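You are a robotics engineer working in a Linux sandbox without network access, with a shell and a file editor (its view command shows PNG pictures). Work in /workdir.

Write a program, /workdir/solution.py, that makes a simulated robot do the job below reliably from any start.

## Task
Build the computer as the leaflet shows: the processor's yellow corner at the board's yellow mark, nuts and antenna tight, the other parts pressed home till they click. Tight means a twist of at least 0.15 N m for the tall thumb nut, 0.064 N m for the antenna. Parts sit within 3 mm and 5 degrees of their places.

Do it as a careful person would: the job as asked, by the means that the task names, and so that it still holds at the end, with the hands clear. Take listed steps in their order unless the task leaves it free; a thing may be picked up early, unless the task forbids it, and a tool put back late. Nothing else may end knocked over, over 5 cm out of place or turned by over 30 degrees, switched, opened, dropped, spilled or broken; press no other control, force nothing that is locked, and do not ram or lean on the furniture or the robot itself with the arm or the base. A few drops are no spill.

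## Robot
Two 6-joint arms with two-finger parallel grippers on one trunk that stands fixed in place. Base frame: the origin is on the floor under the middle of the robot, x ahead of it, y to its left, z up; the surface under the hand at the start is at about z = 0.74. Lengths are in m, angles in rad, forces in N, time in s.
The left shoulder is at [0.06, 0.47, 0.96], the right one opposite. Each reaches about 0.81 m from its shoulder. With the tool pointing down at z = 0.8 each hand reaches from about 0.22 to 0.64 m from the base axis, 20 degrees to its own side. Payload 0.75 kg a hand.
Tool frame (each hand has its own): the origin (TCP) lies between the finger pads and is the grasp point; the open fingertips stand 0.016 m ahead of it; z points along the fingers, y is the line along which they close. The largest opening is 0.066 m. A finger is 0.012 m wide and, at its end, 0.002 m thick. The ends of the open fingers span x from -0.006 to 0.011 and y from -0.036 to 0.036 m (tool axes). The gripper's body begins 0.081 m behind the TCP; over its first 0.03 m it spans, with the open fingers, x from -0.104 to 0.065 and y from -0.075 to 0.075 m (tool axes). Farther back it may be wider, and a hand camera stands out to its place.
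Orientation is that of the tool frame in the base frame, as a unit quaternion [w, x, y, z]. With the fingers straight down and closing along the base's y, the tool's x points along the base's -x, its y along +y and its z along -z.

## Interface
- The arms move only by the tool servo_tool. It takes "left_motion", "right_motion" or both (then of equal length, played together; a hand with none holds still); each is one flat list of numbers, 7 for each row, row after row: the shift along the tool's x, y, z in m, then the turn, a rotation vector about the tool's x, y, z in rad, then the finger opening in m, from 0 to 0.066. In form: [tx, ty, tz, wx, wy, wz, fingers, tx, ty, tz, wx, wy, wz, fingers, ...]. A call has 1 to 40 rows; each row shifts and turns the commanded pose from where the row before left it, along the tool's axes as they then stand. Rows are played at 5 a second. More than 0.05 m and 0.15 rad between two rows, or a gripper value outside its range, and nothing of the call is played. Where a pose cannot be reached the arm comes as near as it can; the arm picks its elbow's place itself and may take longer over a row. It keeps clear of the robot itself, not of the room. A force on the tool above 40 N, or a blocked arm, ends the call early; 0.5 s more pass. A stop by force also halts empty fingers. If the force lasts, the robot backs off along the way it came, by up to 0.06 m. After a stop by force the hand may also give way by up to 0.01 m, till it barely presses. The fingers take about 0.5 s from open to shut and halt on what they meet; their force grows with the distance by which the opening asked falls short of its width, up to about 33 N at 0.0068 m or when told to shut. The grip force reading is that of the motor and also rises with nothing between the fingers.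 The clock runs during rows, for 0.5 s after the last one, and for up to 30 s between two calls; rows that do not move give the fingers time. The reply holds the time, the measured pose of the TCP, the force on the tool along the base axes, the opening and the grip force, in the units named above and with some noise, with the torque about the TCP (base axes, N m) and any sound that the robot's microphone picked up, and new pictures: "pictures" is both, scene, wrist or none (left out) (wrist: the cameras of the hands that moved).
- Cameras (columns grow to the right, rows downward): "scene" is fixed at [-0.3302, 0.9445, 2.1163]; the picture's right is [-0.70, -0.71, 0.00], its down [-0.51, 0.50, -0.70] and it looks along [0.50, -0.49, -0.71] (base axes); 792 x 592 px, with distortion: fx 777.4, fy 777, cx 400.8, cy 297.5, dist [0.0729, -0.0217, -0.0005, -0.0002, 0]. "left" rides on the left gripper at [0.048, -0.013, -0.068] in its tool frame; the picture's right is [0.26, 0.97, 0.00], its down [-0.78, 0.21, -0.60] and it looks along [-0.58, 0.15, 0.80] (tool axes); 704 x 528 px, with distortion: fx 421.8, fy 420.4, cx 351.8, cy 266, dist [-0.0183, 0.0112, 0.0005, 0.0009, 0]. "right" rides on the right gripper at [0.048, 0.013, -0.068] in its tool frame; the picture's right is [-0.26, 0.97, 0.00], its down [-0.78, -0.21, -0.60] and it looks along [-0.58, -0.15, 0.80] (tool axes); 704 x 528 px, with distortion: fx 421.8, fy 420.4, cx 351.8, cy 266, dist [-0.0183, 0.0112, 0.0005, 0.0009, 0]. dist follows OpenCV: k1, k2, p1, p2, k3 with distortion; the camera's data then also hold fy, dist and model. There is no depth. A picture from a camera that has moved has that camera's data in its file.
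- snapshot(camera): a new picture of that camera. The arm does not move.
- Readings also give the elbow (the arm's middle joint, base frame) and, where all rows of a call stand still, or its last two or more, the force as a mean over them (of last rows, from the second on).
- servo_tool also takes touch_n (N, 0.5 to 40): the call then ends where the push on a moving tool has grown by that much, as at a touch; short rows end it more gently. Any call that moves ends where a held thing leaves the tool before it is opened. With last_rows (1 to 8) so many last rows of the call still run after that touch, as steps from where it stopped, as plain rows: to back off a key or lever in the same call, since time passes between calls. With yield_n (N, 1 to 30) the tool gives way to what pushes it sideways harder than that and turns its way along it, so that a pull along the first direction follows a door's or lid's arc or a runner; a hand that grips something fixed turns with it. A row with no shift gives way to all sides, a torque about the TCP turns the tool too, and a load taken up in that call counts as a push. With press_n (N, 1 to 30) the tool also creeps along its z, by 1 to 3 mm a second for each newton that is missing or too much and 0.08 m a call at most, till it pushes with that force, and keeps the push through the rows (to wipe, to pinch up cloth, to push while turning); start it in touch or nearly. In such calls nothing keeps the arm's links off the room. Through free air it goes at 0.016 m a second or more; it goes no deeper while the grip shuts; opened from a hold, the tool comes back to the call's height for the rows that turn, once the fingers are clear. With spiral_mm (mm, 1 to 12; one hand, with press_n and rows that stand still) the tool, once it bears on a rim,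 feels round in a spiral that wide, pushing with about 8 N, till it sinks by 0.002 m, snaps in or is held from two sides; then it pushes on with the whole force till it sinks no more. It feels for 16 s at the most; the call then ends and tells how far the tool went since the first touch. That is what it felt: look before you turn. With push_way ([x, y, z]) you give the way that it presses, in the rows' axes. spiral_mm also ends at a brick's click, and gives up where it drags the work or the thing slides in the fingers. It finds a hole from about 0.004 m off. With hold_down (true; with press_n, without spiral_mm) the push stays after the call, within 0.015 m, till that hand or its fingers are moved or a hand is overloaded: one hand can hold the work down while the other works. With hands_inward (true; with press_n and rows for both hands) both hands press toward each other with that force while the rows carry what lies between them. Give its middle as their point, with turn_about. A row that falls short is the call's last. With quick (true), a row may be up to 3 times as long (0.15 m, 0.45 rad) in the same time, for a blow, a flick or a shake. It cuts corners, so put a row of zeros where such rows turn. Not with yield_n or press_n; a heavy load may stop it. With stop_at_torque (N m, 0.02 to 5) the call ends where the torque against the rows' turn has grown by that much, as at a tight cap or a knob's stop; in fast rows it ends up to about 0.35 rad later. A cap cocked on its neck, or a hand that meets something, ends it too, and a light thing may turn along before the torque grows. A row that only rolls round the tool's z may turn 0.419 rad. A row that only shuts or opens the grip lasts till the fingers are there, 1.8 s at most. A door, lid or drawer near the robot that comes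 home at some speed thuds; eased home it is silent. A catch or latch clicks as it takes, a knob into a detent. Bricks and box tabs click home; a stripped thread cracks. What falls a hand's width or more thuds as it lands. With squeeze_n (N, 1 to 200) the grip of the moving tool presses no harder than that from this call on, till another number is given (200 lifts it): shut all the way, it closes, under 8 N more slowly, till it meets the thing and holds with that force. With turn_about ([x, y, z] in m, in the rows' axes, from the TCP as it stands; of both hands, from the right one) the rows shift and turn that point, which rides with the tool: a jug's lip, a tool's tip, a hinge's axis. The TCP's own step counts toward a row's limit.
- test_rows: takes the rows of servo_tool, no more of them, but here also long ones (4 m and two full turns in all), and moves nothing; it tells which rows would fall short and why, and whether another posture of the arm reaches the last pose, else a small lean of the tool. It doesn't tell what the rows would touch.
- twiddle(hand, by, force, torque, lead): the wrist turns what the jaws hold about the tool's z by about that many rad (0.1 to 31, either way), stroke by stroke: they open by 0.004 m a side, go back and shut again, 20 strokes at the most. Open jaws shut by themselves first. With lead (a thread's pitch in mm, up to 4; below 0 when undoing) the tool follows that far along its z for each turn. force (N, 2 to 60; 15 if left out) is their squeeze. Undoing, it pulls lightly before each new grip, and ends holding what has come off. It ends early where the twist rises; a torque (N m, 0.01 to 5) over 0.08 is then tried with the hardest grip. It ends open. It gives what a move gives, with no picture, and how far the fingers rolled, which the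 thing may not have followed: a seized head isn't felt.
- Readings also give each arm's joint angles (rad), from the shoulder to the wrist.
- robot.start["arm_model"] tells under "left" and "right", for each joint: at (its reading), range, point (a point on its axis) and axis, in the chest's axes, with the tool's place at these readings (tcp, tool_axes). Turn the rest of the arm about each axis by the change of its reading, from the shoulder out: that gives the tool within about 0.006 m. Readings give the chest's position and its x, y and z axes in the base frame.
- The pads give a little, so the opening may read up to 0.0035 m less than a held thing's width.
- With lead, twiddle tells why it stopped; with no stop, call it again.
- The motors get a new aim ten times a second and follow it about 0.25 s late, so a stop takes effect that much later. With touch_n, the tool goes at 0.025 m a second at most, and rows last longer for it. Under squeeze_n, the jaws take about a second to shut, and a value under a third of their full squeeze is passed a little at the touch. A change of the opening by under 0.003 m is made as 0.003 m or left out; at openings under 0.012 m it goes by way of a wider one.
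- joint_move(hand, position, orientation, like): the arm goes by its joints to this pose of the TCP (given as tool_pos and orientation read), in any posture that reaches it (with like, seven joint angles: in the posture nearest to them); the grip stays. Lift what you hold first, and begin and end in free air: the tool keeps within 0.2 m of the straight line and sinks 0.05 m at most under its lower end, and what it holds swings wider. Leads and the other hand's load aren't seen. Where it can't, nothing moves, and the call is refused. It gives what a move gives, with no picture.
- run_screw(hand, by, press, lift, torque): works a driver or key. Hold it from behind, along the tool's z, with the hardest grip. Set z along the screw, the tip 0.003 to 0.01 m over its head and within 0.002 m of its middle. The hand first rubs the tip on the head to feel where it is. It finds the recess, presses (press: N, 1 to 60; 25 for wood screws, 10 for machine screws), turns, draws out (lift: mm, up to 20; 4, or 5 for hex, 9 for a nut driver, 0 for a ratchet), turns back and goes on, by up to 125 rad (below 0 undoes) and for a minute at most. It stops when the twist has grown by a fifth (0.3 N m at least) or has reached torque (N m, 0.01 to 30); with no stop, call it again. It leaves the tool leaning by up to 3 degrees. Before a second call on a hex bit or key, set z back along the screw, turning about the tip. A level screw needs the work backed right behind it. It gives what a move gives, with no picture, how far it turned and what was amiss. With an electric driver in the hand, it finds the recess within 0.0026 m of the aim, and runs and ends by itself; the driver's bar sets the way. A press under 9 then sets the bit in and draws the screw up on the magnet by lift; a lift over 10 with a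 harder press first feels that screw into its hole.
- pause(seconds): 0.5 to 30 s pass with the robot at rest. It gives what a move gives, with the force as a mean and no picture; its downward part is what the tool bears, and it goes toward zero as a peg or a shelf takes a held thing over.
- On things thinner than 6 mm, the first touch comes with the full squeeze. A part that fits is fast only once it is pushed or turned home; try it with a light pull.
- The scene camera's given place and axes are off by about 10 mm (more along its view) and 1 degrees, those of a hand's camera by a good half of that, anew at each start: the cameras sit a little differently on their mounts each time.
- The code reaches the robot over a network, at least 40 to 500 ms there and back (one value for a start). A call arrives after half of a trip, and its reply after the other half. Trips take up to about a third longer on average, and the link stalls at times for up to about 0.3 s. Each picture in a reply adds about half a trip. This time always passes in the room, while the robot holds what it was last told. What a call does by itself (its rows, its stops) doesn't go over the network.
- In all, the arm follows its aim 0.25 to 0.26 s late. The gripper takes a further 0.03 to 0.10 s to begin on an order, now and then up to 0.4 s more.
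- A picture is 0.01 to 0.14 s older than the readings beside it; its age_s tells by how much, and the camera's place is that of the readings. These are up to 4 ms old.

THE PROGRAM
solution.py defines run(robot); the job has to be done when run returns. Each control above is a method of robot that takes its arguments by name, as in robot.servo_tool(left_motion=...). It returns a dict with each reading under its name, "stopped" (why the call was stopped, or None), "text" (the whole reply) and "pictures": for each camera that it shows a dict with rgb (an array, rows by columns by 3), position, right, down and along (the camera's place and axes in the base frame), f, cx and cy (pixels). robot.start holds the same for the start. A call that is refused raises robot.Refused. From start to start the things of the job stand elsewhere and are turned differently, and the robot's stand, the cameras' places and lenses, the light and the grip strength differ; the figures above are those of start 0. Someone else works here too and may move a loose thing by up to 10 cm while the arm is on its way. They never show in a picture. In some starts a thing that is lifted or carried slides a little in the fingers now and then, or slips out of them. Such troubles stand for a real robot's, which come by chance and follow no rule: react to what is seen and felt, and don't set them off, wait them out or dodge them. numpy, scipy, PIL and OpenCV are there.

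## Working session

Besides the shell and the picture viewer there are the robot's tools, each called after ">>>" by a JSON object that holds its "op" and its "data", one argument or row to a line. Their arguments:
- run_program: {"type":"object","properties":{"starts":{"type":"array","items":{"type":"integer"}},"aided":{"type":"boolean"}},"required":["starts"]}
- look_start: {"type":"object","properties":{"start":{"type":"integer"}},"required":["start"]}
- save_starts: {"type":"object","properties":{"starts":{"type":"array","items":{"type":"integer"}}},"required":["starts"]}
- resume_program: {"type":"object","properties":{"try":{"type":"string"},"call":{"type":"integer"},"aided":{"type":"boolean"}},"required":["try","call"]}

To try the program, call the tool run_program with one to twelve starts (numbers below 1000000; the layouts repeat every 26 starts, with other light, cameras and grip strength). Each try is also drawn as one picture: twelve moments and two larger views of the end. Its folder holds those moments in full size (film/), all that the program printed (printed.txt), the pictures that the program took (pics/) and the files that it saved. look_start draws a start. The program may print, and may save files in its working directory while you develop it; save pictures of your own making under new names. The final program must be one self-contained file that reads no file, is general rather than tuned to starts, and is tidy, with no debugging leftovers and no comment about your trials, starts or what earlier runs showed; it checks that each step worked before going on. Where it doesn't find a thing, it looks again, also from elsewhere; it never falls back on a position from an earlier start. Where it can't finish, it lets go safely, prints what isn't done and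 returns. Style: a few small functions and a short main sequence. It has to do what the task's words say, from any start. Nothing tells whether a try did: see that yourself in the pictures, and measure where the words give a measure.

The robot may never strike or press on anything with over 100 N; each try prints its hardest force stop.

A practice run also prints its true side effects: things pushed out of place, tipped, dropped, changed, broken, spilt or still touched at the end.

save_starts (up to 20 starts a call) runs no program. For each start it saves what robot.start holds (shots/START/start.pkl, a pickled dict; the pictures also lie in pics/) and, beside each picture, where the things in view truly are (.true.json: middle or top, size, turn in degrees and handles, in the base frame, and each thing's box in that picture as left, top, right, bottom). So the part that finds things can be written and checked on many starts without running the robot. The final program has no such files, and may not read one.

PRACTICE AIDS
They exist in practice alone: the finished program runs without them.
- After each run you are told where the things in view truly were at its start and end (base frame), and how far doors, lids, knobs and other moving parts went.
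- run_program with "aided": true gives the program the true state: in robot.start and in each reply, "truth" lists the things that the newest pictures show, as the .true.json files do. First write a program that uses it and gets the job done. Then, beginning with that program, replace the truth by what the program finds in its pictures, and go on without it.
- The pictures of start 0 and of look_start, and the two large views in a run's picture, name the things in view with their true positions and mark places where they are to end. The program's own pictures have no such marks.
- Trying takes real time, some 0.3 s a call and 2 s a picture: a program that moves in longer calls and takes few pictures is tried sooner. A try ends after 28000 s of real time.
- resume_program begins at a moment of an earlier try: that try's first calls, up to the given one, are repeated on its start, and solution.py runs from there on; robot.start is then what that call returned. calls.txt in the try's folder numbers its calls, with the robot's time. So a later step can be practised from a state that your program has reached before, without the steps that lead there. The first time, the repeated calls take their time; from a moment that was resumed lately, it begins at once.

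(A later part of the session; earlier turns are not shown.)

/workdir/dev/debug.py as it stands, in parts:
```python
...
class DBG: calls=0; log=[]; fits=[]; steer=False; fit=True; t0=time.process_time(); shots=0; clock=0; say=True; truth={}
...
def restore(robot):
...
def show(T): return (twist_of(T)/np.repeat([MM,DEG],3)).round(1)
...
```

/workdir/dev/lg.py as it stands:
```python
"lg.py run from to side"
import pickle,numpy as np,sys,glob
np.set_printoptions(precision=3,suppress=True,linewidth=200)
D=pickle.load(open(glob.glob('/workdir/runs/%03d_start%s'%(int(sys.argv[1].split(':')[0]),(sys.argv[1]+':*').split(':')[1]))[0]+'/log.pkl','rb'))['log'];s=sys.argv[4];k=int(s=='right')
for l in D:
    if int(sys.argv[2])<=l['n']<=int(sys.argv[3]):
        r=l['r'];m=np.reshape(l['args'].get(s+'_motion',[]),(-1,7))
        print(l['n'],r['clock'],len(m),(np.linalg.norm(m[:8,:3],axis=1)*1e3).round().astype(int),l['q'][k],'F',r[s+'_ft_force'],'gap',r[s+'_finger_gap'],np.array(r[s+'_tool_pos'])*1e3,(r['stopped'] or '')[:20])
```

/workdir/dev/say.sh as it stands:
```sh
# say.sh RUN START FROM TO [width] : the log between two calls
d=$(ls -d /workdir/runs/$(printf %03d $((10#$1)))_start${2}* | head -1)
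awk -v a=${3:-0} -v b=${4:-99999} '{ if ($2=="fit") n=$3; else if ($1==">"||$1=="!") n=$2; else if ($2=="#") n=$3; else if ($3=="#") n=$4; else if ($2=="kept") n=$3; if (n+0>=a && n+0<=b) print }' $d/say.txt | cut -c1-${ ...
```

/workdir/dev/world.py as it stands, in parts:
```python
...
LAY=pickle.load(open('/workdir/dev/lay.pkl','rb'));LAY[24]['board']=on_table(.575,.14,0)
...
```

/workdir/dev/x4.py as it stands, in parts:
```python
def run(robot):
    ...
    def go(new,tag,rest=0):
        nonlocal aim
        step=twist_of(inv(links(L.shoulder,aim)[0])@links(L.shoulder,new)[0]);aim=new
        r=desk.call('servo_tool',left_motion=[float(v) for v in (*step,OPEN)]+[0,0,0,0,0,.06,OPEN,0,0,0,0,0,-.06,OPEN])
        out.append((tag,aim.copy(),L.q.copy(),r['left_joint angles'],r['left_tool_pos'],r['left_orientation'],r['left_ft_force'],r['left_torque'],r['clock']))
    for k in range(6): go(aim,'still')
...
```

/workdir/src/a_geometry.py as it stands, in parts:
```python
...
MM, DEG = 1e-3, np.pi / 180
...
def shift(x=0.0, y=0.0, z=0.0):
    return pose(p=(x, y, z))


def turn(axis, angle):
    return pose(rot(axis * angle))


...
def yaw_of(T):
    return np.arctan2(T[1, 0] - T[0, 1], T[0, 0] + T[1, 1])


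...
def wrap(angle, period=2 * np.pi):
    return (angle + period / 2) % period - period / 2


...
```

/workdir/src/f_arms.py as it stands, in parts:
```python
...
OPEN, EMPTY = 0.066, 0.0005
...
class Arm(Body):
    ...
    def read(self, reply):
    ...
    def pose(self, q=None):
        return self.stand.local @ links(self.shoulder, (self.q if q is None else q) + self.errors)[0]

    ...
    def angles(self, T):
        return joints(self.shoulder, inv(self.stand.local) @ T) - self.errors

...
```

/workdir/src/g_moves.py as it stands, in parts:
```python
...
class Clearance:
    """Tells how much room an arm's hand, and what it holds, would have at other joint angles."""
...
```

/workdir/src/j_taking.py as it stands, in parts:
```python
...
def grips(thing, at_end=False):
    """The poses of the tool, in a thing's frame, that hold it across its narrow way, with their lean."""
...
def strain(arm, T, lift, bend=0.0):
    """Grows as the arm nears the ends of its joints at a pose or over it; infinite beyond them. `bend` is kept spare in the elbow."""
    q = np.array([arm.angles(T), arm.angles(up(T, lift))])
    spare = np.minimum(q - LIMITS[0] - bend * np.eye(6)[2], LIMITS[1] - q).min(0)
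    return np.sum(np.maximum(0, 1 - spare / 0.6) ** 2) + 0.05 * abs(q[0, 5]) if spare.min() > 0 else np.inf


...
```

```bash
cd /workdir && bash dev/say.sh 043 82 125 215 220 | head -120; python3 dev/lg.py 043:82 148 175 right
```

```text
press 5 # 125 p [431.2  93.3 785.4] lag [  3.  17.   3. -20.  -1.  13.] F [-0.1  1.3  6.1] gap 32.6
   . fit 126 right board 0.85 900 u 1.0 [ 0.1  0.2  0.1 -0.  -0.   0. ]
   . fit 126 left board 0.82 900 u 1.1 [-0.  -0.3 -0.  -0.   0.  -0. ]
   . fit 126 right processor 0.86 94 u 0.3 [ 0.1  0.   0.1  0.1 -0.1 -0. ]
   . fit 126 left processor 0.73 331 u 2.2 [ 0.1  0.5  0.   0.3 -0.5 -0.1]
  > 126 [-0.9 -0.6 -0.1 -0.3 -0.1  0.3] [-0.8 -0.1 -0.   0.  -0.6  0.3] 0.86 F [-0.9  0.7  6.7] true z 23 [-3.6  0.2 -0.6] 0
   . fit 130 right board 0.85 900 u 0.9 [-0.1  0.1  0.1 -0.  -0.   0. ]
   . fit 130 left board 0.89 900 u 1.1 [ 0.2 -0.   0.3  0.  -0.   0. ]
   . fit 130 right processor 0.92 141 u 0.9 [-0.1 -0.3  0.   0.9  0.6  0. ]
   . fit 130 left processor 0.47 389 u 1.6 [ 0.1 -0.   0.1 -0.4 -0.6  0.3]
  > 130 [-0.6 -0.2  0.1 -0.2 -0.7  0.7] [-0.6 -0.5  0.2  0.3 -0.7  1. ] 0.92 F [ 5.4 -7.3 -6. ] true z 23 [-3.5 -0.1 -0.3] 0
== kept 130 placed processor t 273.7
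   . ===== cooler
   . right travel [ 0.3  -0.46  1.02] spare 0.007 1
   . plan [ -4.2   0.   33.6   0.  -25.    0. ] 0.0 [-0.14  0.94  1.08  0.02  0.65  0.01] [-0.92  0.66  1.53  0.52  0.71 -1.22]
   . left travel [0.687 0.386 0.815] spare 0.007 2
   . fit 134 left cooler 0.69 535 u 1.7 [-1.2 -0.  -0.3  0.   0.1 -0.4]
   . fit 136 left cooler 0.72 753 u 1.5 [ 0.3  0.2 -0.3 -0.   0.   0. ]
   . at grip [ 1.2  0.6  2.4 -0.1  0.2 -0.2]
shut # 145 p [686.2 386.2 770.5] lag [ -0. -24.  -2.   6.   4.  -5.] F [17.5 -2.5  0.1] gap 55.4
haul # 146 p [684.4 386.3 775.7] lag [ -0. -37.  -2.   1.   2.   0.] F [11.7 -2.  -8.9] gap 55.4
haul # 147 p [685.6 386.2 782.1] lag [  0. -37.  -1.   1.  -2.   0.] F [16.4 -1.6 -9.7] gap 55.4
haul # 148 p [685.7 385.9 793.9] lag [  2. -37.  -3.   1.  -2.   1.] F [14.  -2.6 -8. ] gap 55.4
haul # 149 p [684.8 386.1 803.5] lag [  2. -39.  -8.   2.   1.   1.] F [ 1.2  0.1 -9.3] gap 55.4
== kept 149 picked cooler t 308.3
   . left travel [0.436 0.093 0.839] spare 0.007 2
   . watch 5
   . right travel [0.256 0.08  0.894] spare -0.0168 8
  ! 151 servo_tool {} None ['right hand out of reach, approached as far as the arm can: row 34 (row 34: the arm would meet the other arm; short by 0.004 m and 0.122 rad)']
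   . right travel [0.256 0.08  0.894] spare -0.0112 8
  ! 152 servo_tool {} None ['right hand out of reach, approached as far as the arm can: row 1 (row 1: the arm would meet the other arm; short by 0.001 m and 0.122 rad)']
   . right travel [0.256 0.08  0.894] spare -0.0115 8
  ! 153 servo_tool {} None ['right hand out of reach, approached as far as the arm can: row 1 (row 1: the arm would meet the other arm; short by 0.001 m and 0.14 rad)']
153 mishap the right arm does not get through
== kept 153 mishap  t 330.4
  ! 155 servo_tool {} None ['left hand out of reach, approached as far as the arm can: row 1 (row 1: the arm would meet the other arm; short by 0.007 m and 0.0 rad)']
   . left travel [0.436 0.093 0.839] spare 0.0064 1
  ! 159 servo_tool {} None ['left hand out of reach, approached as far as the arm can: row 1 (row 1: the arm would meet the other arm; short by 0.018 m and 0.035 rad)']
   . watch 7
   . right travel [0.256 0.08  0.894] spare -0.0127 8
  ! 160 servo_tool {} None ['right hand out of reach, approached as far as the arm can: row 1 (row 1: the arm would meet the other arm; short by 0.001 m and 0.14 rad)']
   . right travel [0.256 0.08  0.894] spare -0.013 8
  ! 161 servo_tool {} None ['right hand out of reach, approached as far as the arm can: row 1 (row 1: the arm would meet the other arm; short by 0.0 m and 0.14 rad)']
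   . right travel [0.256 0.08  0.894] spare -0.013 8
  ! 162 servo_tool {} None ['right hand out of reach, approached as far as the arm can: row 17 (row 17: the arm would meet the other arm; short by 0.003 m and 0.105 rad)']
162 mishap the right arm does not get through
== kept 162 mishap  t 348.8
  ! 164 servo_tool {} None ['left hand out of reach, approached as far as the arm can: row 1 (row 1: the arm would meet the other arm; short by 0.009 m and 0.0 rad)']
   . left travel [0.436 0.093 0.839] spare 0.0058 1
  ! 168 servo_tool {} None ['left hand out of reach, approached as far as the arm can: row 1 (row 1: the arm would meet the other arm; short by 0.021 m and 0.035 rad)']
   . watch 7
   . right travel [0.256 0.08  0.894] spare -0.0123 8
  ! 169 servo_tool {} None ['right hand out of reach, approached as far as the arm can: row 1 (row 1: the arm would meet the other arm; short by 0.001 m and 0.14 rad)']
   . right travel [0.256 0.08  0.894] spare -0.0121 8
  ! 170 servo_tool {} None ['right hand out of reach, approached as far as the arm can: row 1 (row 1: the arm would meet the other arm; short by 0.001 m and 0.14 rad)']
   . right travel [0.256 0.08  0.894] spare -0.0121 8
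  ! 171 servo_tool {} None ['right hand out of reach, approached as far as the arm can: row 1 (row 1: the arm would meet the other arm; short by 0.001 m and 0.14 rad)']
171 mishap the right arm does not get through
== kept 171 mishap  t 364.2
  ! 173 servo_tool {} None ['left hand out of reach, approached as far as the arm can: row 1 (row 1: the arm would meet the other arm; short by 0.009 m and 0.0 rad)']
   . left travel [0.436 0.093 0.839] spare 0.0056 1
  ! 177 servo_tool {} None ['left hand out of reach, approached as far as the arm can: row 1 (row 1: the arm would meet the other arm; short by 0.022 m and 0.035 rad)']
   . watch 7
   . right travel [0.256 0.08  0.894] spare -0.0123 8
  ! 178 servo_tool {} None ['right hand out of reach, approached as far as the arm can: row 1 (row 1: the arm would meet the other arm; short by 0.001 m and 0.122 rad)']
   . right travel [0.256 0.08  0.894] spare -0.0126 8
  ! 179 servo_tool {} None ['right hand out of reach, approached as far as the arm can: row 1 (row 1: the arm would meet the other arm; short by 0.001 m and 0.14 rad)']
   . right travel [0.256 0.08  0.894] spare -0.0125 8
  ! 180 servo_tool {} None ['right hand out of reach, approached as far as the arm can: row 1 (row 1: the arm would meet the other arm; short by 0.001 m and 0.14 rad)']
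180 mishap the right arm does not get through
== kept 180 mishap  t 379.6
  ! 182 servo_tool {} None ['left hand out of reach, approached as far as the arm can: row 1 (row 1: the arm would meet the other arm; short by 0.008 m and 0.0 rad)']
   . left travel [0.436 0.093 0.839] spare 0.0054 1
  ! 186 servo_tool {} None ['left hand out of reach, approached as far as the arm can: row 1 (row 1: the arm would meet the other arm; short by 0.022 m and 0.052 rad)']
   . watch 7
   . right travel [0.256 0.08  0.894] spare -0.0123 8
  ! 187 servo_tool {} None ['right hand out of reach, approached as far as the arm can: row 1 (row 1: the arm would meet the other arm; short by 0.0 m and 0.122 rad)']
   . right travel [0.256 0.08  0.894] spare -0.0122 8
  ! 188 servo_tool {} None ['right hand out of reach, approached as far as the arm can: row 22 (row 22: the arm would meet the other arm; short by 0.001 m and 0.105 rad)']
   . right travel [0.256 0.08  0.894] spare -0.0018 8
  ! 189 servo_tool {} None ['right hand out of reach, approached as far as the arm can: row 1 (row 1: the arm would meet the other arm; short by 0.007 m and 0.122 rad)']
189 mishap the right arm does not get through
== kept 189 mishap  t 398.8
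  ! 191 servo_tool {} None ['left hand out of reach, approached as far as the arm can: row 1 (row 1: the arm would meet the other arm; short by 0.007 m and 0.0 rad)']
   . left travel [0.436 0.093 0.839] spare 0.0052 1
  ! 195 servo_tool {} None ['left hand out of reach, approached as far as the arm can: row 1 (row 1: the arm would meet the other arm; short by 0.024 m and 0.035 rad)']
   . watch 7
   . right travel [0.256 0.08  0.894] spare -0.0013 8
  ! 196 servo_tool {} None ['right hand out of reach, approached as far as the arm can: row 1 (row 1: the arm would meet the other arm; short by 0.007 m and 0.122 rad)']
   . right travel [0.256 0.08  0.894] spare -0.0012 8
  ! 197 servo_tool {} None ['right hand out of reach, approached as far as the arm can: row 1 (row 1: the arm would meet the other arm; short by 0.008 m and 0.122 rad)']
   . right travel [0.256 0.08  0.894] spare -0.001 8
  ! 198 servo_tool {} None ['right hand out of reach, approached as far as the arm can: row 1 (row 1: the arm would meet the other arm; short by 0.007 m and 0.122 rad)']
198 mishap the right arm does not get through
== kept 198 mishap  t 413.1
SKIP cooler the right arm does not get through
Stopped: the right arm does not get through
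  ! 200 servo_tool {} None ['left hand out of reach, approached as far as the arm can: row 1 (row 1: the arm would meet the other arm; short by 0.007 m and 0.0 rad)']
   . left travel [0.687 0.386 0.81 ] spare 0.0063 2
  ! 204 servo_tool {} None ['left hand out of reach, approached as far as the arm can: row 1 (row 1: the arm would meet the other arm; short by 0.014 m and 0.017 rad)']
   . left travel [0.687 0.386 0.81 ] spare 0.0063 2
  ! 205 servo_tool {} None ['left hand out of reach, approached as far as the arm can: row 1 (row 1: the arm would meet the other arm; short by 0.008 m and 0.0 rad)']
   . left travel [0.687 0.386 0.81 ] spare 0.0062 2
  ! 206 servo_tool {} None ['left hand out of reach, approached as far as the arm can: row 1 (row 1: the arm would meet the other arm; short by 0.005 m and 0.0 rad)']
206 mishap the left arm does not get through
== kept 206 mishap  t 423.6
  ! 208 servo_tool {} None ['left hand out of reach, approached as far as the arm can: row 1 (row 1: the arm would meet the other arm; short by 0.007 m and 0.0 rad)']
  ! 213 servo_tool {} None ['left hand out of reach, approached as far as the arm can: row 1 (row 1: the arm would meet the other arm; short by 0.007 m and 0.0 rad)']
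   . left travel [0.687 0.386 0.81 ] spare 0.0062 2
148 306.6 0 [] [ 0.048 -0.397  2.105 -0.001  1.399  0.035] F [3.1, 0.3, -0.3] gap 0.0659 [ 302.9 -458.6 1018.9] 
149 308.3 0 [] [ 0.048 -0.397  2.106 -0.001  1.398  0.035] F [2.7, 0.5, 0.1] gap 0.0659 [ 302.9 -458.6 1018.9] 
150 316.7 0 [] [ 0.047 -0.398  2.106 -0.002  1.399  0.035] F [3.3, 0.3, -0.7] gap 0.0659 [ 302.7 -458.7 1019.2] 
151 325.6 40 [27 27 27 16 17 18 19 20] [ 1.519  0.55   1.131 -1.127  1.194  2.121] F [0.1, 2.8, 4.4] gap 0.0659 [ 256.9   90.6 1064.2] 
152 328.0 40 [1 1 1 1 1 1 1 1] [ 1.52   0.552  1.133 -1.127  1.194  2.114] F [0.2, 5.4, 4.0] gap 0.0659 [ 256.7   90.8 1062.2] 
153 330.4 40 [1 1 1 1 1 1 1 1] [ 1.52   0.553  1.135 -1.127  1.193  2.114] F [-0.2, 3.4, 4.5] gap 0.0659 [ 256.4   90.8 1061.3] 
154 332.1 0 [] [ 1.519  0.553  1.136 -1.127  1.192  2.114] F [-0.6, 2.3, 3.2] gap 0.0659 [ 256.7   90.9 1060.8] 
155 333.1 0 [] [ 1.52   0.553  1.136 -1.127  1.192  2.114] F [0.3, 0.4, 3.4] gap 0.0659 [ 256.6   90.9 1060.5] 
156 334.8 4 [0 0 0 0] [ 1.52   0.554  1.138 -1.129  1.191  2.114] F [0.3, 0.4, 2.8] gap 0.0659 [ 256.3   91.  1060.1] 
157 336.3 3 [0 0 0] [ 1.521  0.554  1.138 -1.129  1.192  2.114] F [0.4, 0.4, 2.5] gap 0.0659 [ 256.2   91.  1059.7] 
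158 337.3 1 [0] [ 1.52   0.554  1.138 -1.129  1.193  2.114] F [0.1, 0.3, 1.8] gap 0.0659 [ 256.4   90.8 1059.5] 
159 338.4 0 [] [ 1.52   0.555  1.138 -1.129  1.192  2.114] F [-1.1, -0.2, 1.8] gap 0.0659 [ 256.4   90.9 1059.3] 
160 340.8 40 [1 1 1 1 1 1 1 1] [ 1.52   0.554  1.141 -1.129  1.191  2.114] F [-0.7, -0.9, 1.3] gap 0.0659 [ 256.2   90.8 1058.7] 
161 343.3 40 [1 1 1 1 1 1 1 1] [ 1.52   0.555  1.141 -1.129  1.191  2.114] F [0.4, -1.2, 2.2] gap 0.0659 [ 256.2   90.9 1058.4] 
162 348.8 40 [7 7 7 1 1 1 1 1] [ 1.521  0.534  1.207 -1.166  1.148  2.199] F [0.8, 7.9, 2.6] gap 0.0659 [ 255.7   89.3 1052.4] 
163 350.5 0 [] [ 1.521  0.534  1.21  -1.168  1.148  2.199] F [0.0, 7.3, 3.0] gap 0.0659 [ 255.7   88.9 1051.7] 
164 351.5 0 [] [ 1.521  0.534  1.21  -1.168  1.149  2.199] F [1.1, 5.2, 2.3] gap 0.0659 [ 255.7   88.8 1051.4] 
165 353.2 4 [1 0 0 0] [ 1.521  0.535  1.21  -1.168  1.148  2.199] F [-0.1, 4.8, 2.3] gap 0.0659 [ 255.5   89.1 1051. ] 
166 354.7 3 [0 0 0] [ 1.522  0.535  1.211 -1.168  1.148  2.199] F [-0.1, 3.4, 1.8] gap 0.0659 [ 255.4   89.  1050.8] 
167 355.7 1 [0] [ 1.521  0.535  1.213 -1.169  1.148  2.199] F [0.6, 9.0, 3.7] gap 0.0659 [ 255.6   88.7 1050.3] 
168 356.8 0 [] [ 1.521  0.535  1.214 -1.169  1.147  2.199] F [-0.2, 7.7, 2.8] gap 0.0659 [ 255.6   88.6 1049.9] 
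169 359.3 40 [1 1 1 1 1 1 1 1] [ 1.521  0.535  1.216 -1.169  1.147  2.199] F [0.0, 6.5, 1.8] gap 0.0659 [ 255.5   88.5 1049.3] 
170 361.8 40 [1 1 1 1 1 1 1 1] [ 1.522  0.536  1.217 -1.171  1.148  2.199] F [-0.9, 3.9, 1.7] gap 0.0659 [ 255.4   88.5 1048.8] 
171 364.2 40 [1 1 1 1 1 1 1 1] [ 1.522  0.536  1.218 -1.171  1.147  2.199] F [0.1, 2.3, 0.6] gap 0.0659 [ 255.3   88.5 1048.6] 
172 365.9 0 [] [ 1.522  0.536  1.218 -1.171  1.147  2.199] F [-0.4, 2.3, 0.6] gap 0.0659 [ 255.3   88.5 1048.5] 
173 367.0 0 [] [ 1.522  0.536  1.218 -1.171  1.147  2.199] F [-0.4, 1.8, 1.3] gap 0.0659 [ 255.2   88.5 1048.4] 
174 368.6 4 [0 0 0 0] [ 1.522  0.536  1.218 -1.171  1.147  2.199] F [0.2, 2.1, 0.8] gap 0.0659 [ 255.2   88.5 1048.3] 
175 370.1 3 [0 0 0] [ 1.522  0.536  1.219 -1.172  1.146  2.199] F [-0.9, -3.0, -1.4] gap 0.0659 [ 255.2   88.5 1048.3] 
```

```bash
cd /workdir && bash dev/say.sh 043 94 270 312 200 | grep -v " 0.0 0 u" | head -70; grep -h "travel" runs/043_*/say.txt | awk '{s=$(NF-1); if (s<0) print s, $0}' | sort -n | awk 'NR%1==0' | cut -c1-100 | head -60
```

```text
== kept 277 placed thumb nut t 634.5
   . ===== thumb nut
277 mishap I cannot reach the thumb nut
== kept 277 mishap  t 634.5
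283 mishap I cannot reach the thumb nut
== kept 283 mishap  t 659.8
289 mishap I cannot reach the thumb nut
== kept 289 mishap  t 685.3
295 mishap I cannot reach the thumb nut
== kept 295 mishap  t 709.6
301 mishap I cannot reach the thumb nut
== kept 301 mishap  t 733.5
307 mishap I cannot reach the thumb nut
== kept 307 mishap  t 757.2
SKIP thumb nut I cannot reach the thumb nut
   . left travel [0.3  0.46 1.02] spare 0.007 1
   . ===== fan
   . plan [ -5.7   0.   23.5   0.  -30.    0. ] -90.0 [ 0.03  1.    1.04  0.41  0.75 -0.9 ] [-0.5   0.55  1.71 -0.76  0.77  1.58]
   . left travel [0.689 0.548 0.802] spare 0.0068 1
-0.0242    . right travel [ 0.3  -0.46  1.02] spare -0.0242 8
-0.0239    . right travel [0.259 0.079 0.893] spare -0.0239 8
-0.0207    . left travel [0.3  0.46 1.02] spare -0.0207 8
-0.0186    . left travel [0.293 0.027 0.888] spare -0.0186 8
-0.0168    . right travel [0.256 0.08  0.894] spare -0.0168 8
-0.0166    . right travel [ 0.244 -0.007  0.915] spare -0.0166 8
-0.0153    . right travel [ 0.3  -0.46  1.02] spare -0.0153 8
-0.0153    . right travel [ 0.3  -0.46  1.02] spare -0.0153 8
-0.013    . right travel [0.256 0.08  0.894] spare -0.013 8
-0.013    . right travel [0.256 0.08  0.894] spare -0.013 8
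-0.0127    . right travel [0.256 0.08  0.894] spare -0.0127 8
-0.0126    . right travel [0.256 0.08  0.894] spare -0.0126 8
-0.0125    . right travel [0.256 0.08  0.894] spare -0.0125 8
-0.0123    . right travel [0.256 0.08  0.894] spare -0.0123 8
-0.0123    . right travel [0.256 0.08  0.894] spare -0.0123 8
-0.0123    . right travel [0.256 0.08  0.894] spare -0.0123 8
-0.0122    . right travel [0.256 0.08  0.894] spare -0.0122 8
-0.0121    . right travel [0.256 0.08  0.894] spare -0.0121 8
-0.0121    . right travel [0.256 0.08  0.894] spare -0.0121 8
-0.0115    . right travel [0.256 0.08  0.894] spare -0.0115 8
-0.0112    . right travel [ 0.3  -0.46  1.02] spare -0.0112 8
-0.0112    . right travel [0.256 0.08  0.894] spare -0.0112 8
-0.0112    . right travel [0.264 0.099 0.912] spare -0.0112 8
-0.0096    . right travel [0.295 0.009 0.932] spare -0.0096 8
-0.0089    . right travel [0.309 0.013 0.853] spare -0.0089 8
-0.0064    . right travel [ 0.3  -0.46  1.02] spare -0.0064 8
-0.0055    . left travel [0.292 0.097 0.883] spare -0.0055 8
-0.0038    . left travel [0.291 0.1   0.877] spare -0.0038 8
-0.0034    . left travel [0.3  0.46 1.02] spare -0.0034 8
-0.0025    . left travel [0.3  0.46 1.02] spare -0.0025 8
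-0.0023    . left travel [0.3  0.46 1.02] spare -0.0023 8
-0.0018    . left travel [0.305 0.078 0.882] spare -0.0018 8
-0.0018    . right travel [0.256 0.08  0.894] spare -0.0018 8
-0.0013    . right travel [0.256 0.08  0.894] spare -0.0013 8
-0.0013    . right travel [0.288 0.088 0.872] spare -0.0013 8
-0.0012    . right travel [0.256 0.08  0.894] spare -0.0012 8
-0.001    . right travel [0.256 0.08  0.894] spare -0.001 8
-0.0005    . left travel [0.261 0.061 0.878] spare -0.0005 8
```

```bash
cd /workdir && bash dev/say.sh 043 78 124 200 200 | grep -v " 0.0 0 u" | head -40; grep -n "nut" runs/043_start94/say.txt | head -40 | cut -c1-170; cat runs/043_start94/printed.txt | head -40; ls runs/043_start94 | grep -v jpg
```

```text
== kept 129 mishap  t 250.7
135 mishap I cannot get hold of the cooler
== kept 135 mishap  t 259.3
141 mishap I cannot get hold of the cooler
== kept 141 mishap  t 268.0
147 mishap I cannot get hold of the cooler
== kept 147 mishap  t 276.6
SKIP cooler I cannot get hold of the cooler
Stopped: I cannot get hold of the cooler
   . left travel [0.3  0.46 1.02] spare 0.007 1
Not done: cooler, thumb nut, thumb nut, fan, white memory stick, white memory stick, red memory stick, red memory stick, drive, drive, flash stick, heat sink, antenna, graphics card, sound card
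calls 155 pictures 34 clock 289.2 cpu 49
46:   . fit 20 left thumb nut 0.78 87 u 0.3 [-2.1 -1.1  0.  -0.   0.   1.3]
47:   . recognise thumb nut True table 0.7822 0.6739 [0.384 0.428] 0
48:   . fit 20 left thumb nut 0.3 196 u 1.1 [-8.6 -0.2  0.  -0.   0.   1.8]
49:   . recognise thumb nut False table 0.3015 0.6354 [0.388 0.432] -120
50:   . fit 20 left thumb nut 0.16 114 u 0.2 [-1.4  0.8 -0.   0.   0.   0.7]
51:   . recognise thumb nut False table 0.1635 0.6321 [0.388 0.436] 105
52:   . fit 20 left thumb nut 0.32 142 u 0.6 [-0.8  1.7 -0.  -0.   0.  -4.1]
53:   . recognise thumb nut False table 0.3187 0.6295 [0.392 0.436] 45
54:   . fit 20 left thumb nut 0.58 62 u 1.2 [-6.4  7.2  0.   0.   0.   0.2]
55:   . recognise thumb nut False table 0.5814 0.6245 [ 0.48  -0.056] 135
56:   . fit 20 left thumb nut 0.36 64 u 2.3 [18.2 -3.6  0.1 -0.  -0.  -0. ]
57:   . recognise thumb nut True table 0.3607 0.5115 [0.824 0.008] 0
58:   . fit 20 left thumb nut 0.62 58 u 1.2 [-6.5  7.3  0.   0.   0.   0.1]
59:   . recognise thumb nut False table 0.6213 0.6244 [ 0.48  -0.056] 135
64:   . fit 22 left thumb nut 0.0 0 u 0.0 [0. 0. 0. 0. 0. 0.]
74:   . fit 22 left thumb nut 0.46 82 u 0.9 [ 6.7 -1.8  0.   0.  -0.   0.1]
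75:   . recognise thumb nut True table 0.463 0.5487 [0.704 0.448] 0
76:   . fit 22 left thumb nut 0.44 81 u 1.5 [-11.5   3.9  -0.    0.    0.    0.4]
77:   . recognise thumb nut True table 0.4364 0.5339 [0.688 0.452] 0
78:   . fit 22 left thumb nut 0.46 82 u 1.9 [ 5.6 14.1  0.   0.  -0.  -0.2]
79:   . recognise thumb nut True table 0.4577 0.5065 [0.704 0.432] 0
80:   . fit 22 left thumb nut 0.32 73 u 1.8 [ 10.9 -10.    0.1   0.   -0.   -0.2]
81:   . recognise thumb nut True table 0.3209 0.5018 [0.84  0.164] 0
82:   . fit 22 left thumb nut 0.47 180 u 1.2 [ 3.   0.2  0.   0.  -0.   9.3]
83:   . recognise thumb nut False table 0.4709 0.594 [0.728 0.456] -30
84:   . fit 22 left thumb nut 0.35 142 u 0.9 [ 3.9  5.5  0.   0.  -0.  -2.8]
85:   . recognise thumb nut False table 0.3486 0.5798 [0.86  0.132] -105
86:   . fit 22 left thumb nut 0.45 136 u 1.0 [ 2.2  0.4  0.  -0.  -0.   8. ]
87:   . recognise thumb nut False table 0.4469 0.5785 [0.864 0.384] 75
88:   . fit 22 left thumb nut 0.5 118 u 0.9 [ 1.8 -1.6 -0.  -0.  -0.  -7.2]
89:   . recognise thumb nut False table 0.4993 0.5701 [0.86 0.36] -105
94:   . fit 24 left thumb nut 0.0 0 u 0.0 [0. 0. 0. 0. 0. 0.]
108:   . fit 26 left thumb nut 0.0 0 u 0.0 [0. 0. 0. 0. 0. 0.]
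118:   . fit 26 left thumb nut 0.01 40 u 0.0 [ 0.2  0.1  0.  -0.  -0.   0. ]
119:   . recognise thumb nut True table 0.0114 0.688 [ 0.84  -0.476] 0
120:   . fit 26 left thumb nut 0.15 60 u 0.7 [-4.5 -3.8  0.   0.  -0.  -0. ]
121:   . recognise thumb nut True table 0.15 0.6729 [ 0.832 -0.46 ] 0
122:   . fit 26 left thumb nut 0.01 46 u 0.0 [ 0.   0.2 -0.   0.   0.   0. ]
123:   . recognise thumb nut True table 0.0059 0.6564 [ 0.892 -0.42 ] 0
124:   . fit 26 left thumb nut 0.03 61 u 0.1 [-0.7 -0.5 -0.   0.   0.  -0. ]
277 mishap I cannot reach the thumb nut
283 mishap I cannot reach the thumb nut
289 mishap I cannot reach the thumb nut
295 mishap I cannot reach the thumb nut
301 mishap I cannot reach the thumb nut
307 mishap I cannot reach the thumb nut
SKIP thumb nut I cannot reach the thumb nut
765 mishap the heat sink does not go in
863 mishap the heat sink does not go in
Not done: thumb nut
calls 1120 pictures 296 clock 2447.9 cpu 241
calls.txt
film
film.png
k1007.pkl
k1041.pkl
k1066.pkl
k1086.pkl
k1110.pkl
k112.pkl
k130.pkl
k154.pkl
k174.pkl
k277.pkl
k283.pkl
k289.pkl
k295.pkl
k301.pkl
k307.pkl
k334.pkl
k357.pkl
k373.pkl
k396.pkl
k412.pkl
k449.pkl
k46.pkl
k467.pkl
k490.pkl
k507.pkl
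k530.pkl
k547.pkl
k572.pkl
k587.pkl
k612.pkl
k630.pkl
k655.pkl
k670.pkl
k74.pkl
k765.pkl
k863.pkl
k91.pkl
k925.pkl
k942.pkl
log.pkl
pics
printed.txt
say.txt
solution.py
```

```bash
cd /workdir && bash dev/say.sh 043 94 0 46 200 | grep -v " 0.0 0 u" | awk '!/recognise/ || $(NF-4)+0>0.5 || $(NF-3)+0>0.5' | grep -E "recognise|travel" | awk '/travel/ || ($0 ~ / (table|board) 0\.[5-9]/)' | head -60; ls runs/043_start94/f00[23]* | head -50
```

```text
   . left travel [0.3  0.46 1.02] spare 0.007 1
   . right travel [ 0.3  -0.46  1.02] spare 0.007 1
   . left travel [0.482 0.142 1.008] spare 0.007 1
   . recognise board True table 0.9082 0.5276 [0.552 0.132] 30
   . left travel [0.456 0.185 1.008] spare 0.0072 1
   . left travel [0.425 0.144 0.939] spare 0.007 1
   . left travel [0.498 0.121 0.962] spare 0.007 1
   . left travel [0.369 0.342 1.008] spare 0.007 1
   . recognise memory rack True table 0.9089 0.7811 [0.488 0.388] 0
   . recognise memory rack True table 0.5623 0.6293 [0.568 0.388] 0
   . recognise fan True table 0.7618 0.691 [0.688 0.556] 30
   . recognise processor stand True table 0.913 0.7493 [0.714 0.279] 30
   . recognise processor stand True table 0.8376 0.7317 [0.714 0.279] -60
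   . recognise processor stand True table 0.8637 0.7107 [0.714 0.279] -135
   . recognise processor stand True table 0.8231 0.698 [0.714 0.279] 150
   . recognise thumb nut True table 0.7822 0.6739 [0.384 0.428] 0
   . recognise thumb nut False table 0.5814 0.6245 [ 0.48  -0.056] 135
   . recognise thumb nut False table 0.6213 0.6244 [ 0.48  -0.056] 135
   . left travel [0.594 0.33  1.008] spare 0.007 1
   . left travel [0.489 0.484 1.008] spare 0.007 1
   . left travel [0.293 0.222 1.008] spare 0.007 1
   . recognise thumb nut False table 0.5931 0.6723 [ 0.832 -0.612] 75
   . left travel [0.348 0.295 0.939] spare 0.007 1
   . recognise cooler True table 0.8842 0.7005 [0.696 0.444] 0
   . recognise cooler True table 0.8592 0.6893 [0.696 0.436] 165
   . left travel [0.3  0.46 1.02] spare 0.007 1
   . right travel [0.43  0.064 0.991] spare 0.007 1
   . right travel [0.423 0.061 0.919] spare 0.007 1
   . right travel [0.464 0.078 0.898] spare 0.0076 1
   . right travel [ 0.362 -0.338  0.999] spare 0.007 1
   . recognise card rack True table 0.8906 0.7528 [ 0.656 -0.213] 0
   . recognise heat sink True table 0.9649 0.815 [ 0.436 -0.236] 150
   . recognise heat sink True table 0.9648 0.6621 [ 0.452 -0.244] 150
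   . recognise heat sink True table 0.9661 0.6326 [ 0.44  -0.236] 0
   . recognise heat sink True table 0.9649 0.6024 [ 0.424 -0.224] 135
   . right travel [ 0.588 -0.325  0.999] spare 0.007 1
   . right travel [ 0.485 -0.478  0.999] spare 0.007 1
   . right travel [ 0.286 -0.22   0.999] spare 0.007 1
   . recognise drive rack True table 0.9819 0.7106 [ 0.495 -0.123] 0
   . recognise drive rack True table 0.9818 0.6863 [ 0.507 -0.123] 165
   . recognise holder True table 0.7985 0.6761 [ 0.334 -0.103] -45
   . recognise holder True table 0.7951 0.5568 [ 0.329 -0.124] -30
   . right travel [ 0.3  -0.46  1.02] spare 0.007 1
   . left travel [0.488 0.139 0.828] spare 0.007 1
runs/043_start94/f0020_009_board.jpg
runs/043_start94/f0020_010_memory_rack.jpg
runs/043_start94/f0020_011_memory_rack.jpg
runs/043_start94/f0020_012_memory_rack.jpg
runs/043_start94/f0020_013_memory_rack.jpg
runs/043_start94/f0020_014_cooler.jpg
runs/043_start94/f0020_015_cooler.jpg
runs/043_start94/f0020_016_cooler.jpg
runs/043_start94/f0020_017_cooler.jpg
runs/043_start94/f0020_018_fan.jpg
runs/043_start94/f0020_019_processor_stand.jpg
runs/043_start94/f0020_020_processor_stand.jpg
runs/043_start94/f0020_021_processor_stand.jpg
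runs/043_start94/f0020_022_processor_stand.jpg
runs/043_start94/f0020_023_processor_stand.jpg
runs/043_start94/f0020_024_thumb_nut.jpg
runs/043_start94/f0020_025_thumb_nut.jpg
runs/043_start94/f0020_026_thumb_nut.jpg
runs/043_start94/f0020_027_thumb_nut.jpg
runs/043_start94/f0020_028_thumb_nut.jpg
runs/043_start94/f0020_029_thumb_nut.jpg
runs/043_start94/f0020_030_thumb_nut.jpg
runs/043_start94/f0022_031_board.jpg
runs/043_start94/f0022_032_processor_stand.jpg
runs/043_start94/f0022_033_memory_rack.jpg
runs/043_start94/f0022_034_thumb_nut.jpg
runs/043_start94/f0022_035_fan.jpg
runs/043_start94/f0022_036_cooler.jpg
runs/043_start94/f0022_037_cooler.jpg
runs/043_start94/f0022_038_cooler.jpg
runs/043_start94/f0022_039_cooler.jpg
runs/043_start94/f0022_040_thumb_nut.jpg
runs/043_start94/f0022_041_thumb_nut.jpg
runs/043_start94/f0022_042_thumb_nut.jpg
runs/043_start94/f0022_043_thumb_nut.jpg
runs/043_start94/f0022_044_thumb_nut.jpg
runs/043_start94/f0022_045_thumb_nut.jpg
runs/043_start94/f0022_046_thumb_nut.jpg
runs/043_start94/f0022_047_thumb_nut.jpg
runs/043_start94/f0024_048_board.jpg
runs/043_start94/f0024_049_processor_stand.jpg
runs/043_start94/f0024_050_memory_rack.jpg
runs/043_start94/f0024_051_thumb_nut.jpg
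runs/043_start94/f0024_052_fan.jpg
runs/043_start94/f0024_053_cooler.jpg
runs/043_start94/f0024_054_cooler.jpg
runs/043_start94/f0024_055_cooler.jpg
runs/043_start94/f0024_056_cooler.jpg
runs/043_start94/f0026_057_board.jpg
runs/043_start94/f0026_058_processor_stand.jpg
```

```bash
cd /workdir && cat dev/world.py; cat dev/plans.py; cat dev/make.py; cat dev/ed.py; cat dev/refit2.py | head -40
```

```text
"desks laid out as the 26 layouts, for planning checks"
import pickle,types,os,sys
src=''.join(open('/workdir/src/'+f).read() for f in sorted(os.listdir('/workdir/src')) if f.endswith('.py'))
a=src.index('# ----');exec(src[:a]+open('/workdir/dev/debug.py').read()+src[a:]);DBG.say=False
LAY=pickle.load(open('/workdir/dev/lay.pkl','rb'));LAY[24]['board']=on_table(.575,.14,0)
def make(s):
    desk=Desk(types.SimpleNamespace(start=pickle.load(open(f'/workdir/shots/{s}/start.pkl','rb'))));P=desk.parts
    for b,k in zip(desk.racks+[P[1],P[2],P[3],P[4],P[12],desk.board],'proc memory drive holder cards cooler nut0 nut1 fan sink board'.split()): b.put(desk.top,LAY[s][k],planar(1,1));b.home=LAY[s][k]
    for a in desk.arms: a.q=a.angles(shift(0.3,0.46*a.sign,1.02)@pointing(0))
    return desk
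"offline plan check over layouts"
import sys
exec(open('/workdir/dev/world.py').read())
def slide(thing,handle,goal,grip,width,skew=0.):
    out.append('[%s %d %s]'%(thing.name[:6],norm((goal-thing.home)[:2,3])*1e3,round(wrap(yaw_of(goal)-yaw_of(thing.home))/DEG)));thing.put(thing.world.top,goal,planar(1,1))
def park(arm): pass
import builtins
for s in map(int,sys.argv[1:]):
    desk=make(s);out=[]
    try: draw_board(desk)
    except Failed as e: out.append('FAIL '+str(e))
    for p in desk.parts:
        try:
            bring_near(p);f=plan(p)
            if not f: out.append('NOPLAN '+p.name)
            else: out.append('%d'%round(np.arccos(-f[0][2,2])/DEG));p.seat=f[1]
        except Failed as e: out.append('FAIL '+str(e))
        p.put(desk.board,p.seat,spread(1,1))
    builtins.print(s,*out,'| astray',[round(float(astray(r,r.pose())),1) for r in desk.racks])
"make.py [experiment.py ...] [state.pkl ...]: writes solution.py from src, the debug hooks and an experiment"
import sys,os,base64,zlib
src=''.join(open('/workdir/src/'+f).read() for f in sorted(os.listdir('/workdir/src')) if f.endswith('.py'))
a=src.index('# ----')
src=src[:a]+open('/workdir/dev/debug.py').read()+src[a:]+'\nSTATE=[]\n'
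for f in sys.argv[1:]: src+='\nSTATE+=[%r]\n'%base64.b85encode(zlib.compress(open(f,'rb').read())) if f.endswith('.pkl') else '\n'+open(f).read()
src+='''
_run=run
def run(robot):
    try:
        if not STATE: begin(robot)
        _run(robot)
    except Exception: print(traceback.format_exc());tell(traceback.format_exc()[-300:])
    finally: dump()
'''
open('/workdir/solution.py','w').write(src)
def sub(f,a,b):
    import glob
    f=glob.glob('/workdir/src/'+f+'*')[0];s=open(f).read();assert a in s,(f,a);open(f,'w').write(s.replace(a,b,1))
def between(f,a,b,new):
    import glob
    f=glob.glob('/workdir/src/'+f+'*')[0];s=open(f).read();i=s.index(a);j=s.index(b,i+1) if b else len(s);open(f,'w').write(s[:i]+new+s[j:])
"helpers: refit a model on the pictures of runs (dir given)"
import glob,json
exec(open('/workdir/dev/mpart.py').read())
def views(run,start,name,calls=None,cam=None):
    d=f'/workdir/runs/{run:03d}_start{start}';D=pickle.load(open(d+'/log.pkl','rb'));out=[]
    for side in ('left','right'):
        if cam and cam!=side: continue
        ls=[l for l in D['log'] if l['args'].get('pictures')=='wrist' and side+'_motion' in l['args']]
        fs=sorted(glob.glob(f'{d}/pics/*_{side}.png'),key=lambda f:int(f.split('/')[-1].split('_')[0]))[-len(ls):] if ls else []
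        for l,f in zip(ls,fs):
            fit=[x for x in D['fits'] if x['n']==l['n'] and x['cam']==side]
            mine=[x for x in fit if x['name']==name]
            if not mine or (calls and l['n'] not in calls): continue
            p=json.load(open(f[:-3]+'json'));p['rgb']=cv2.imread(f)[...,::-1]
            ks=glob.glob(d+'/k*.pkl');g=pickle.load(open(ks[0],'rb'))['gains'];g=g[sorted(g)[side=='right']]
            v=View(p,mine[0]['T'],g);v.T0=mine[0]['B'];v.n=l['n'];v.q=mine[0]['share'];v.side=side;v.file=f
            mount=inv(toolT(l['r'],side))@camT(p)
            v.extra=[(Shape(hand(l['r'][side+'_finger_gap']+.002)),v.T@inv(mount))];v.fits={x['name']:v.T@inv(x['T'])@x['B'] for x in fit};out.append(v)
    return out
```

View /workdir/runs/043_start78/film.png

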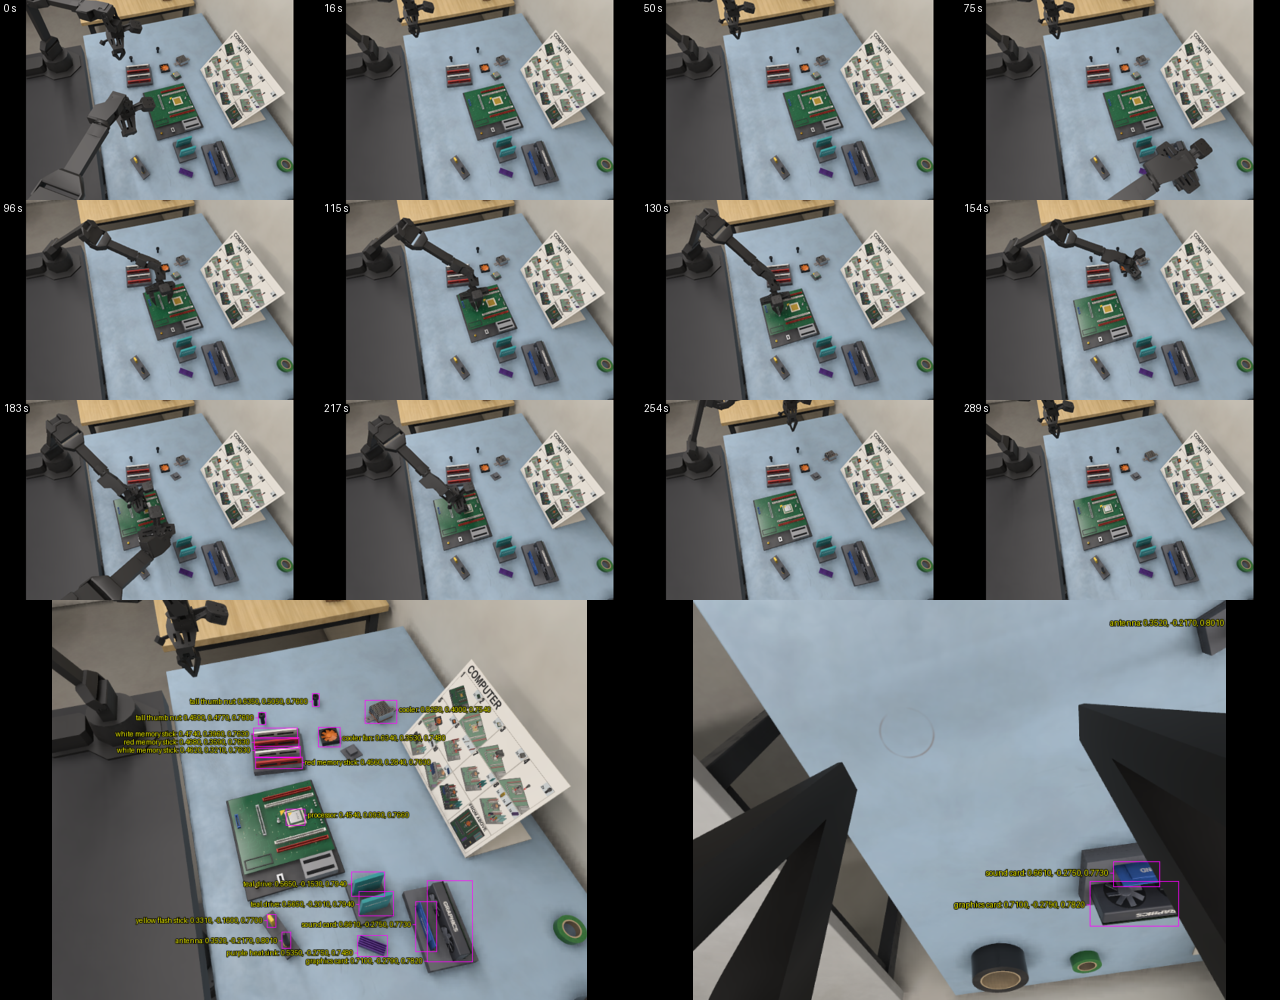

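```bash
cd /workdir && cat > dev/state.py <<'E'
"load(run,start,call): a desk as it was kept"
import pickle,types,os,sys,base64,zlib,builtins,glob
src=''.join(open('/workdir/src/'+f).read() for f in sorted(os.listdir('/workdir/src')) if f.endswith('.py'))
a=src.index('# ----');exec(src[:a]+open('/workdir/dev/debug.py').read()+src[a:]);DBG.say=False
print=builtins.print
def load(run,start,call):
    global STATE
    f=f'/workdir/runs/{run:03d}_start{start}/k{call}.pkl'
    STATE=[base64.b85encode(zlib.compress(open(f,'rb').read()))]
    return restore(types.SimpleNamespace(start={'left_joint angles':np.zeros(7),'right_joint angles':np.zeros(7)}))
E
cat > /tmp/t.py <<'E'
exec(open('/workdir/dev/state.py').read())
desk=load(43,78,129);c=desk.parts[1];arm=c.arm
print(show(c.pose()))
for at_end in (0,1):
  for grip,lean in grips(c,at_end):
    T=c.pose()@grip
    q=arm.angles(T)
    if q[2]>0.3: print(at_end,round(lean/DEG),round(yaw_of(grip@turn(Y,np.pi))/DEG),q.round(2),round(strain(arm,T,.05),2),[round(strain(arm,shift(-d)@T,.05),2) for d in (.02,.04,.06,.08,.1)],round(Clearance(arm,gap=OPEN)(q),4))
E
python3 /tmp/t.py
```

```text
[823.8 412.7 738.4  -0.1   0.1  12.6]
0 60 0 [-0.16  1.37  0.51  0.87  0.39 -1.08] inf [inf, np.float64(1.75), np.float64(1.5), np.float64(1.32), np.float64(1.15)] 0.005
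0 65 0 [-0.17  1.35  0.61  1.29  0.34 -1.5 ] inf [inf, np.float64(1.68), np.float64(1.4), np.float64(1.19), np.float64(1.05)] 0.005
1 50 0 [-0.16  1.29  0.57  0.53  0.51 -0.77] inf [np.float64(1.72), np.float64(1.43), np.float64(1.34), np.float64(1.28), np.float64(1.2)] 0.005
1 55 0 [-0.17  1.25  0.71  0.83  0.39 -1.07] inf [np.float64(1.75), np.float64(1.51), np.float64(1.36), np.float64(1.24), np.float64(1.13)] 0.005
1 60 0 [-0.17  1.23  0.8   1.22  0.33 -1.46] inf [np.float64(1.73), np.float64(1.48), np.float64(1.3), np.float64(1.14), np.float64(0.99)] 0.005
1 65 0 [-0.18  1.24  0.86  1.62  0.34 -1.86] inf [np.float64(1.66), np.float64(1.39), np.float64(1.17), np.float64(1.03), np.float64(0.95)] 0.005
```

```bash
cd /workdir && python3 -c "
import pickle
s=pickle.load(open('shots/0/start.pkl','rb'))
m=s['arm_model']['left']
for k,v in m.items(): print(k,v)
"; grep -h "out of reach" runs/0[34]*/say.txt | sed 's/.*(row [0-9]*: //; s/; short.*//' | sort | uniq -c | sort -rn | head; python3 - <<'E'
import pickle,glob,numpy as np
mx=[]
for f in glob.glob('/workdir/runs/04*/log.pkl'):
    D=pickle.load(open(f,'rb'))
    q=np.array([l['q'] for l in D['log']])
    if len(q): mx.append((q[...,1].max(),q[...,2].min(),f))
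for m in sorted(mx)[-5:]: print(m)
E
```

```text
at [0.72902, 0.22742, 0.0, 1.5317, 0.0, 1.39417, 0.72693]
range [[-3.05433, 3.05433], [-1.81514, 1.22173], [0.0, 0.0], [0.03491, 3.10669], [-3.05433, 3.05433], [-1.8326, 2.19911], [-3.05433, 3.05433]]
point [[0.06, 0.47, -0.048], [0.06, 0.47, 0.0], [0.06, 0.47, 0.0], [0.1537, 0.3863, 0.2788], [0.3003, 0.2554, 0.2414], [0.3735, 0.19, 0.2227], [0.3726, 0.1908, 0.1179]]
axis [[0.0, 0.0, -1.0], [0.6661, 0.7459, 0.0], [0.0, 0.0, 0.0], [0.6661, 0.7459, 0.0], [-0.7327, 0.6543, 0.1872], [0.6661, 0.7459, 0.0], [0.0087, -0.0078, 0.9999]]
slides [False, False, False, False, False, False, False]
tcp [0.3719, 0.1916, 0.0229]
tool_axes [[-1.0, 0.0012, 0.0079], [0.0013, 1.0, 0.0078], [-0.0079, 0.0078, -0.9999]]
    118 the arm would meet the robot's body
     63 the arm would meet the other arm
      1 the arm can't take that pose from this posture
      1 joint 6 at its end (1 is at the shoulder)
      1 joint 2 at its end (1 is at the shoulder)
(np.float64(1.1257344675140064), np.float64(0.6763410286028343), '/workdir/runs/043_start96/log.pkl')
(np.float64(1.139594711299297), np.float64(0.7394874376292818), '/workdir/runs/041_start75/log.pkl')
(np.float64(1.1402951117753815), np.float64(0.7401013261149487), '/workdir/runs/040_start75/log.pkl')
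(np.float64(1.1725070322765443), np.float64(0.6594571189073084), '/workdir/runs/043_start91/log.pkl')
(np.float64(1.1855657160661563), np.float64(0.7019987400403274), '/workdir/runs/043_start94/log.pkl')
```

```bash
cd /workdir && grep -H "mishap I have lost the" runs/0[34]*/say.txt | sed 's/runs\///; s/\/say.txt//' | awk '{print}' | cut -c1-80 | tail -40; python3 - <<'E'
exec(open('/workdir/dev/world.py').read())
import builtins
for k in 'proc cooler fan nut0 nut1 sink'.split():
    a=np.array([[*LAY[s][k][:2,3],yaw_of(LAY[s][k])/DEG] for s in range(26)]);sg=-1 if k=='sink' else 1
    r=np.hypot(a[:,0]-.06,a[:,1]-.47*sg)
    builtins.print(k,'r',np.sort(r).round(2),'\n  yaw',np.sort(wrap(a[:,2],180)).round())
E
```

```text
034_start27:374 mishap I have lost the thumb nut
034_start36:96 mishap I have lost the processor
034_start36:108 mishap I have lost the processor
034_start36:793 mishap I have lost the heat sink
034_start36:1134 mishap I have lost the holder
034_start49:307 mishap I have lost the thumb nut
035_start33:866 mishap I have lost the card rack
035_start33:878 mishap I have lost the card rack
035_start33:930 mishap I have lost the card rack
035_start33:957 mishap I have lost the card rack
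035_start34:117 mishap I have lost the processor
035_start40:650 mishap I have lost the memory rack
035_start46:190 mishap I have lost the thumb nut
035_start46:648 mishap I have lost the holder
035_start46:658 mishap I have lost the holder
035_start46:668 mishap I have lost the holder
035_start46:678 mishap I have lost the holder
035_start46:688 mishap I have lost the holder
035_start46:698 mishap I have lost the holder
035_start75:1028 mishap I have lost the card rack
036_start46:190 mishap I have lost the thumb nut
043_start78:113 mishap I have lost the cooler
043_start80:132 mishap I have lost the cooler
043_start84:120 mishap I have lost the cooler
043_start88:708 mishap I have lost the heat sink
proc r [0.53 0.56 0.56 0.56 0.56 0.59 0.59 0.61 0.61 0.62 0.63 0.63 0.63 0.64 0.64 0.64 0.65 0.65 0.65 0.66 0.66 0.69 0.69 0.69 0.7  0.7 ] 
  yaw [-34. -23. -23. -21. -21. -18. -18. -18. -18. -18. -17. -14. -12.  -8.  -8.  -5.  -4.  -2.   2.   2.   6.   9.  15.  17.  18.  22.]
cooler r [0.56 0.56 0.57 0.6  0.6  0.6  0.6  0.62 0.62 0.63 0.63 0.64 0.64 0.65 0.66 0.67 0.69 0.69 0.69 0.7  0.71 0.72 0.72 0.73 0.73 0.74] 
  yaw [-20. -17. -16. -11.  -8.  -8.  -8.  -7.  -6.  -4.  -2.   0.   1.   1.   3.   6.   7.   9.  12.  12.  13.  15.  17.  34.  34.  35.]
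fan r [0.53 0.57 0.58 0.58 0.59 0.59 0.59 0.59 0.6  0.6  0.62 0.63 0.64 0.64 0.64 0.64 0.65 0.66 0.67 0.68 0.68 0.69 0.69 0.69 0.7  0.72] 
  yaw [-29. -27. -24. -16. -11. -10.  -9.  -6.  -5.  -4.  -3.  -2.   1.   1.   4.   7.  12.  16.  17.  21.  25.  30.  31.  32.  36.  37.]
nut0 r [0.37 0.39 0.4  0.41 0.42 0.44 0.44 0.45 0.45 0.47 0.5  0.5  0.52 0.52 0.53 0.53 0.55 0.56 0.57 0.58 0.58 0.58 0.58 0.58 0.59 0.6 ] 
  yaw [0. 0. 0. 0. 0. 0. 0. 0. 0. 0. 0. 0. 0. 0. 0. 0. 0. 0. 0. 0. 0. 0. 0. 0. 0. 0.]
nut1 r [0.32 0.34 0.35 0.38 0.39 0.39 0.4  0.4  0.43 0.44 0.45 0.45 0.45 0.45 0.48 0.5  0.5  0.51 0.51 0.51 0.52 0.54 0.57 0.57 0.57 0.58] 
  yaw [0. 0. 0. 0. 0. 0. 0. 0. 0. 0. 0. 0. 0. 0. 0. 0. 0. 0. 0. 0. 0. 0. 0. 0. 0. 0.]
sink r [0.36 0.38 0.4  0.41 0.43 0.43 0.43 0.44 0.44 0.44 0.44 0.44 0.45 0.45 0.45 0.46 0.47 0.47 0.47 0.48 0.48 0.51 0.51 0.52 0.52 0.53] 
  yaw [-38. -35. -33. -33. -31. -29. -21. -21. -13. -12. -11.  -9.  -7.  -7.  -2.  -1.   5.   9.  10.  11.  12.  15.  20.  21.  24.  28.]
```

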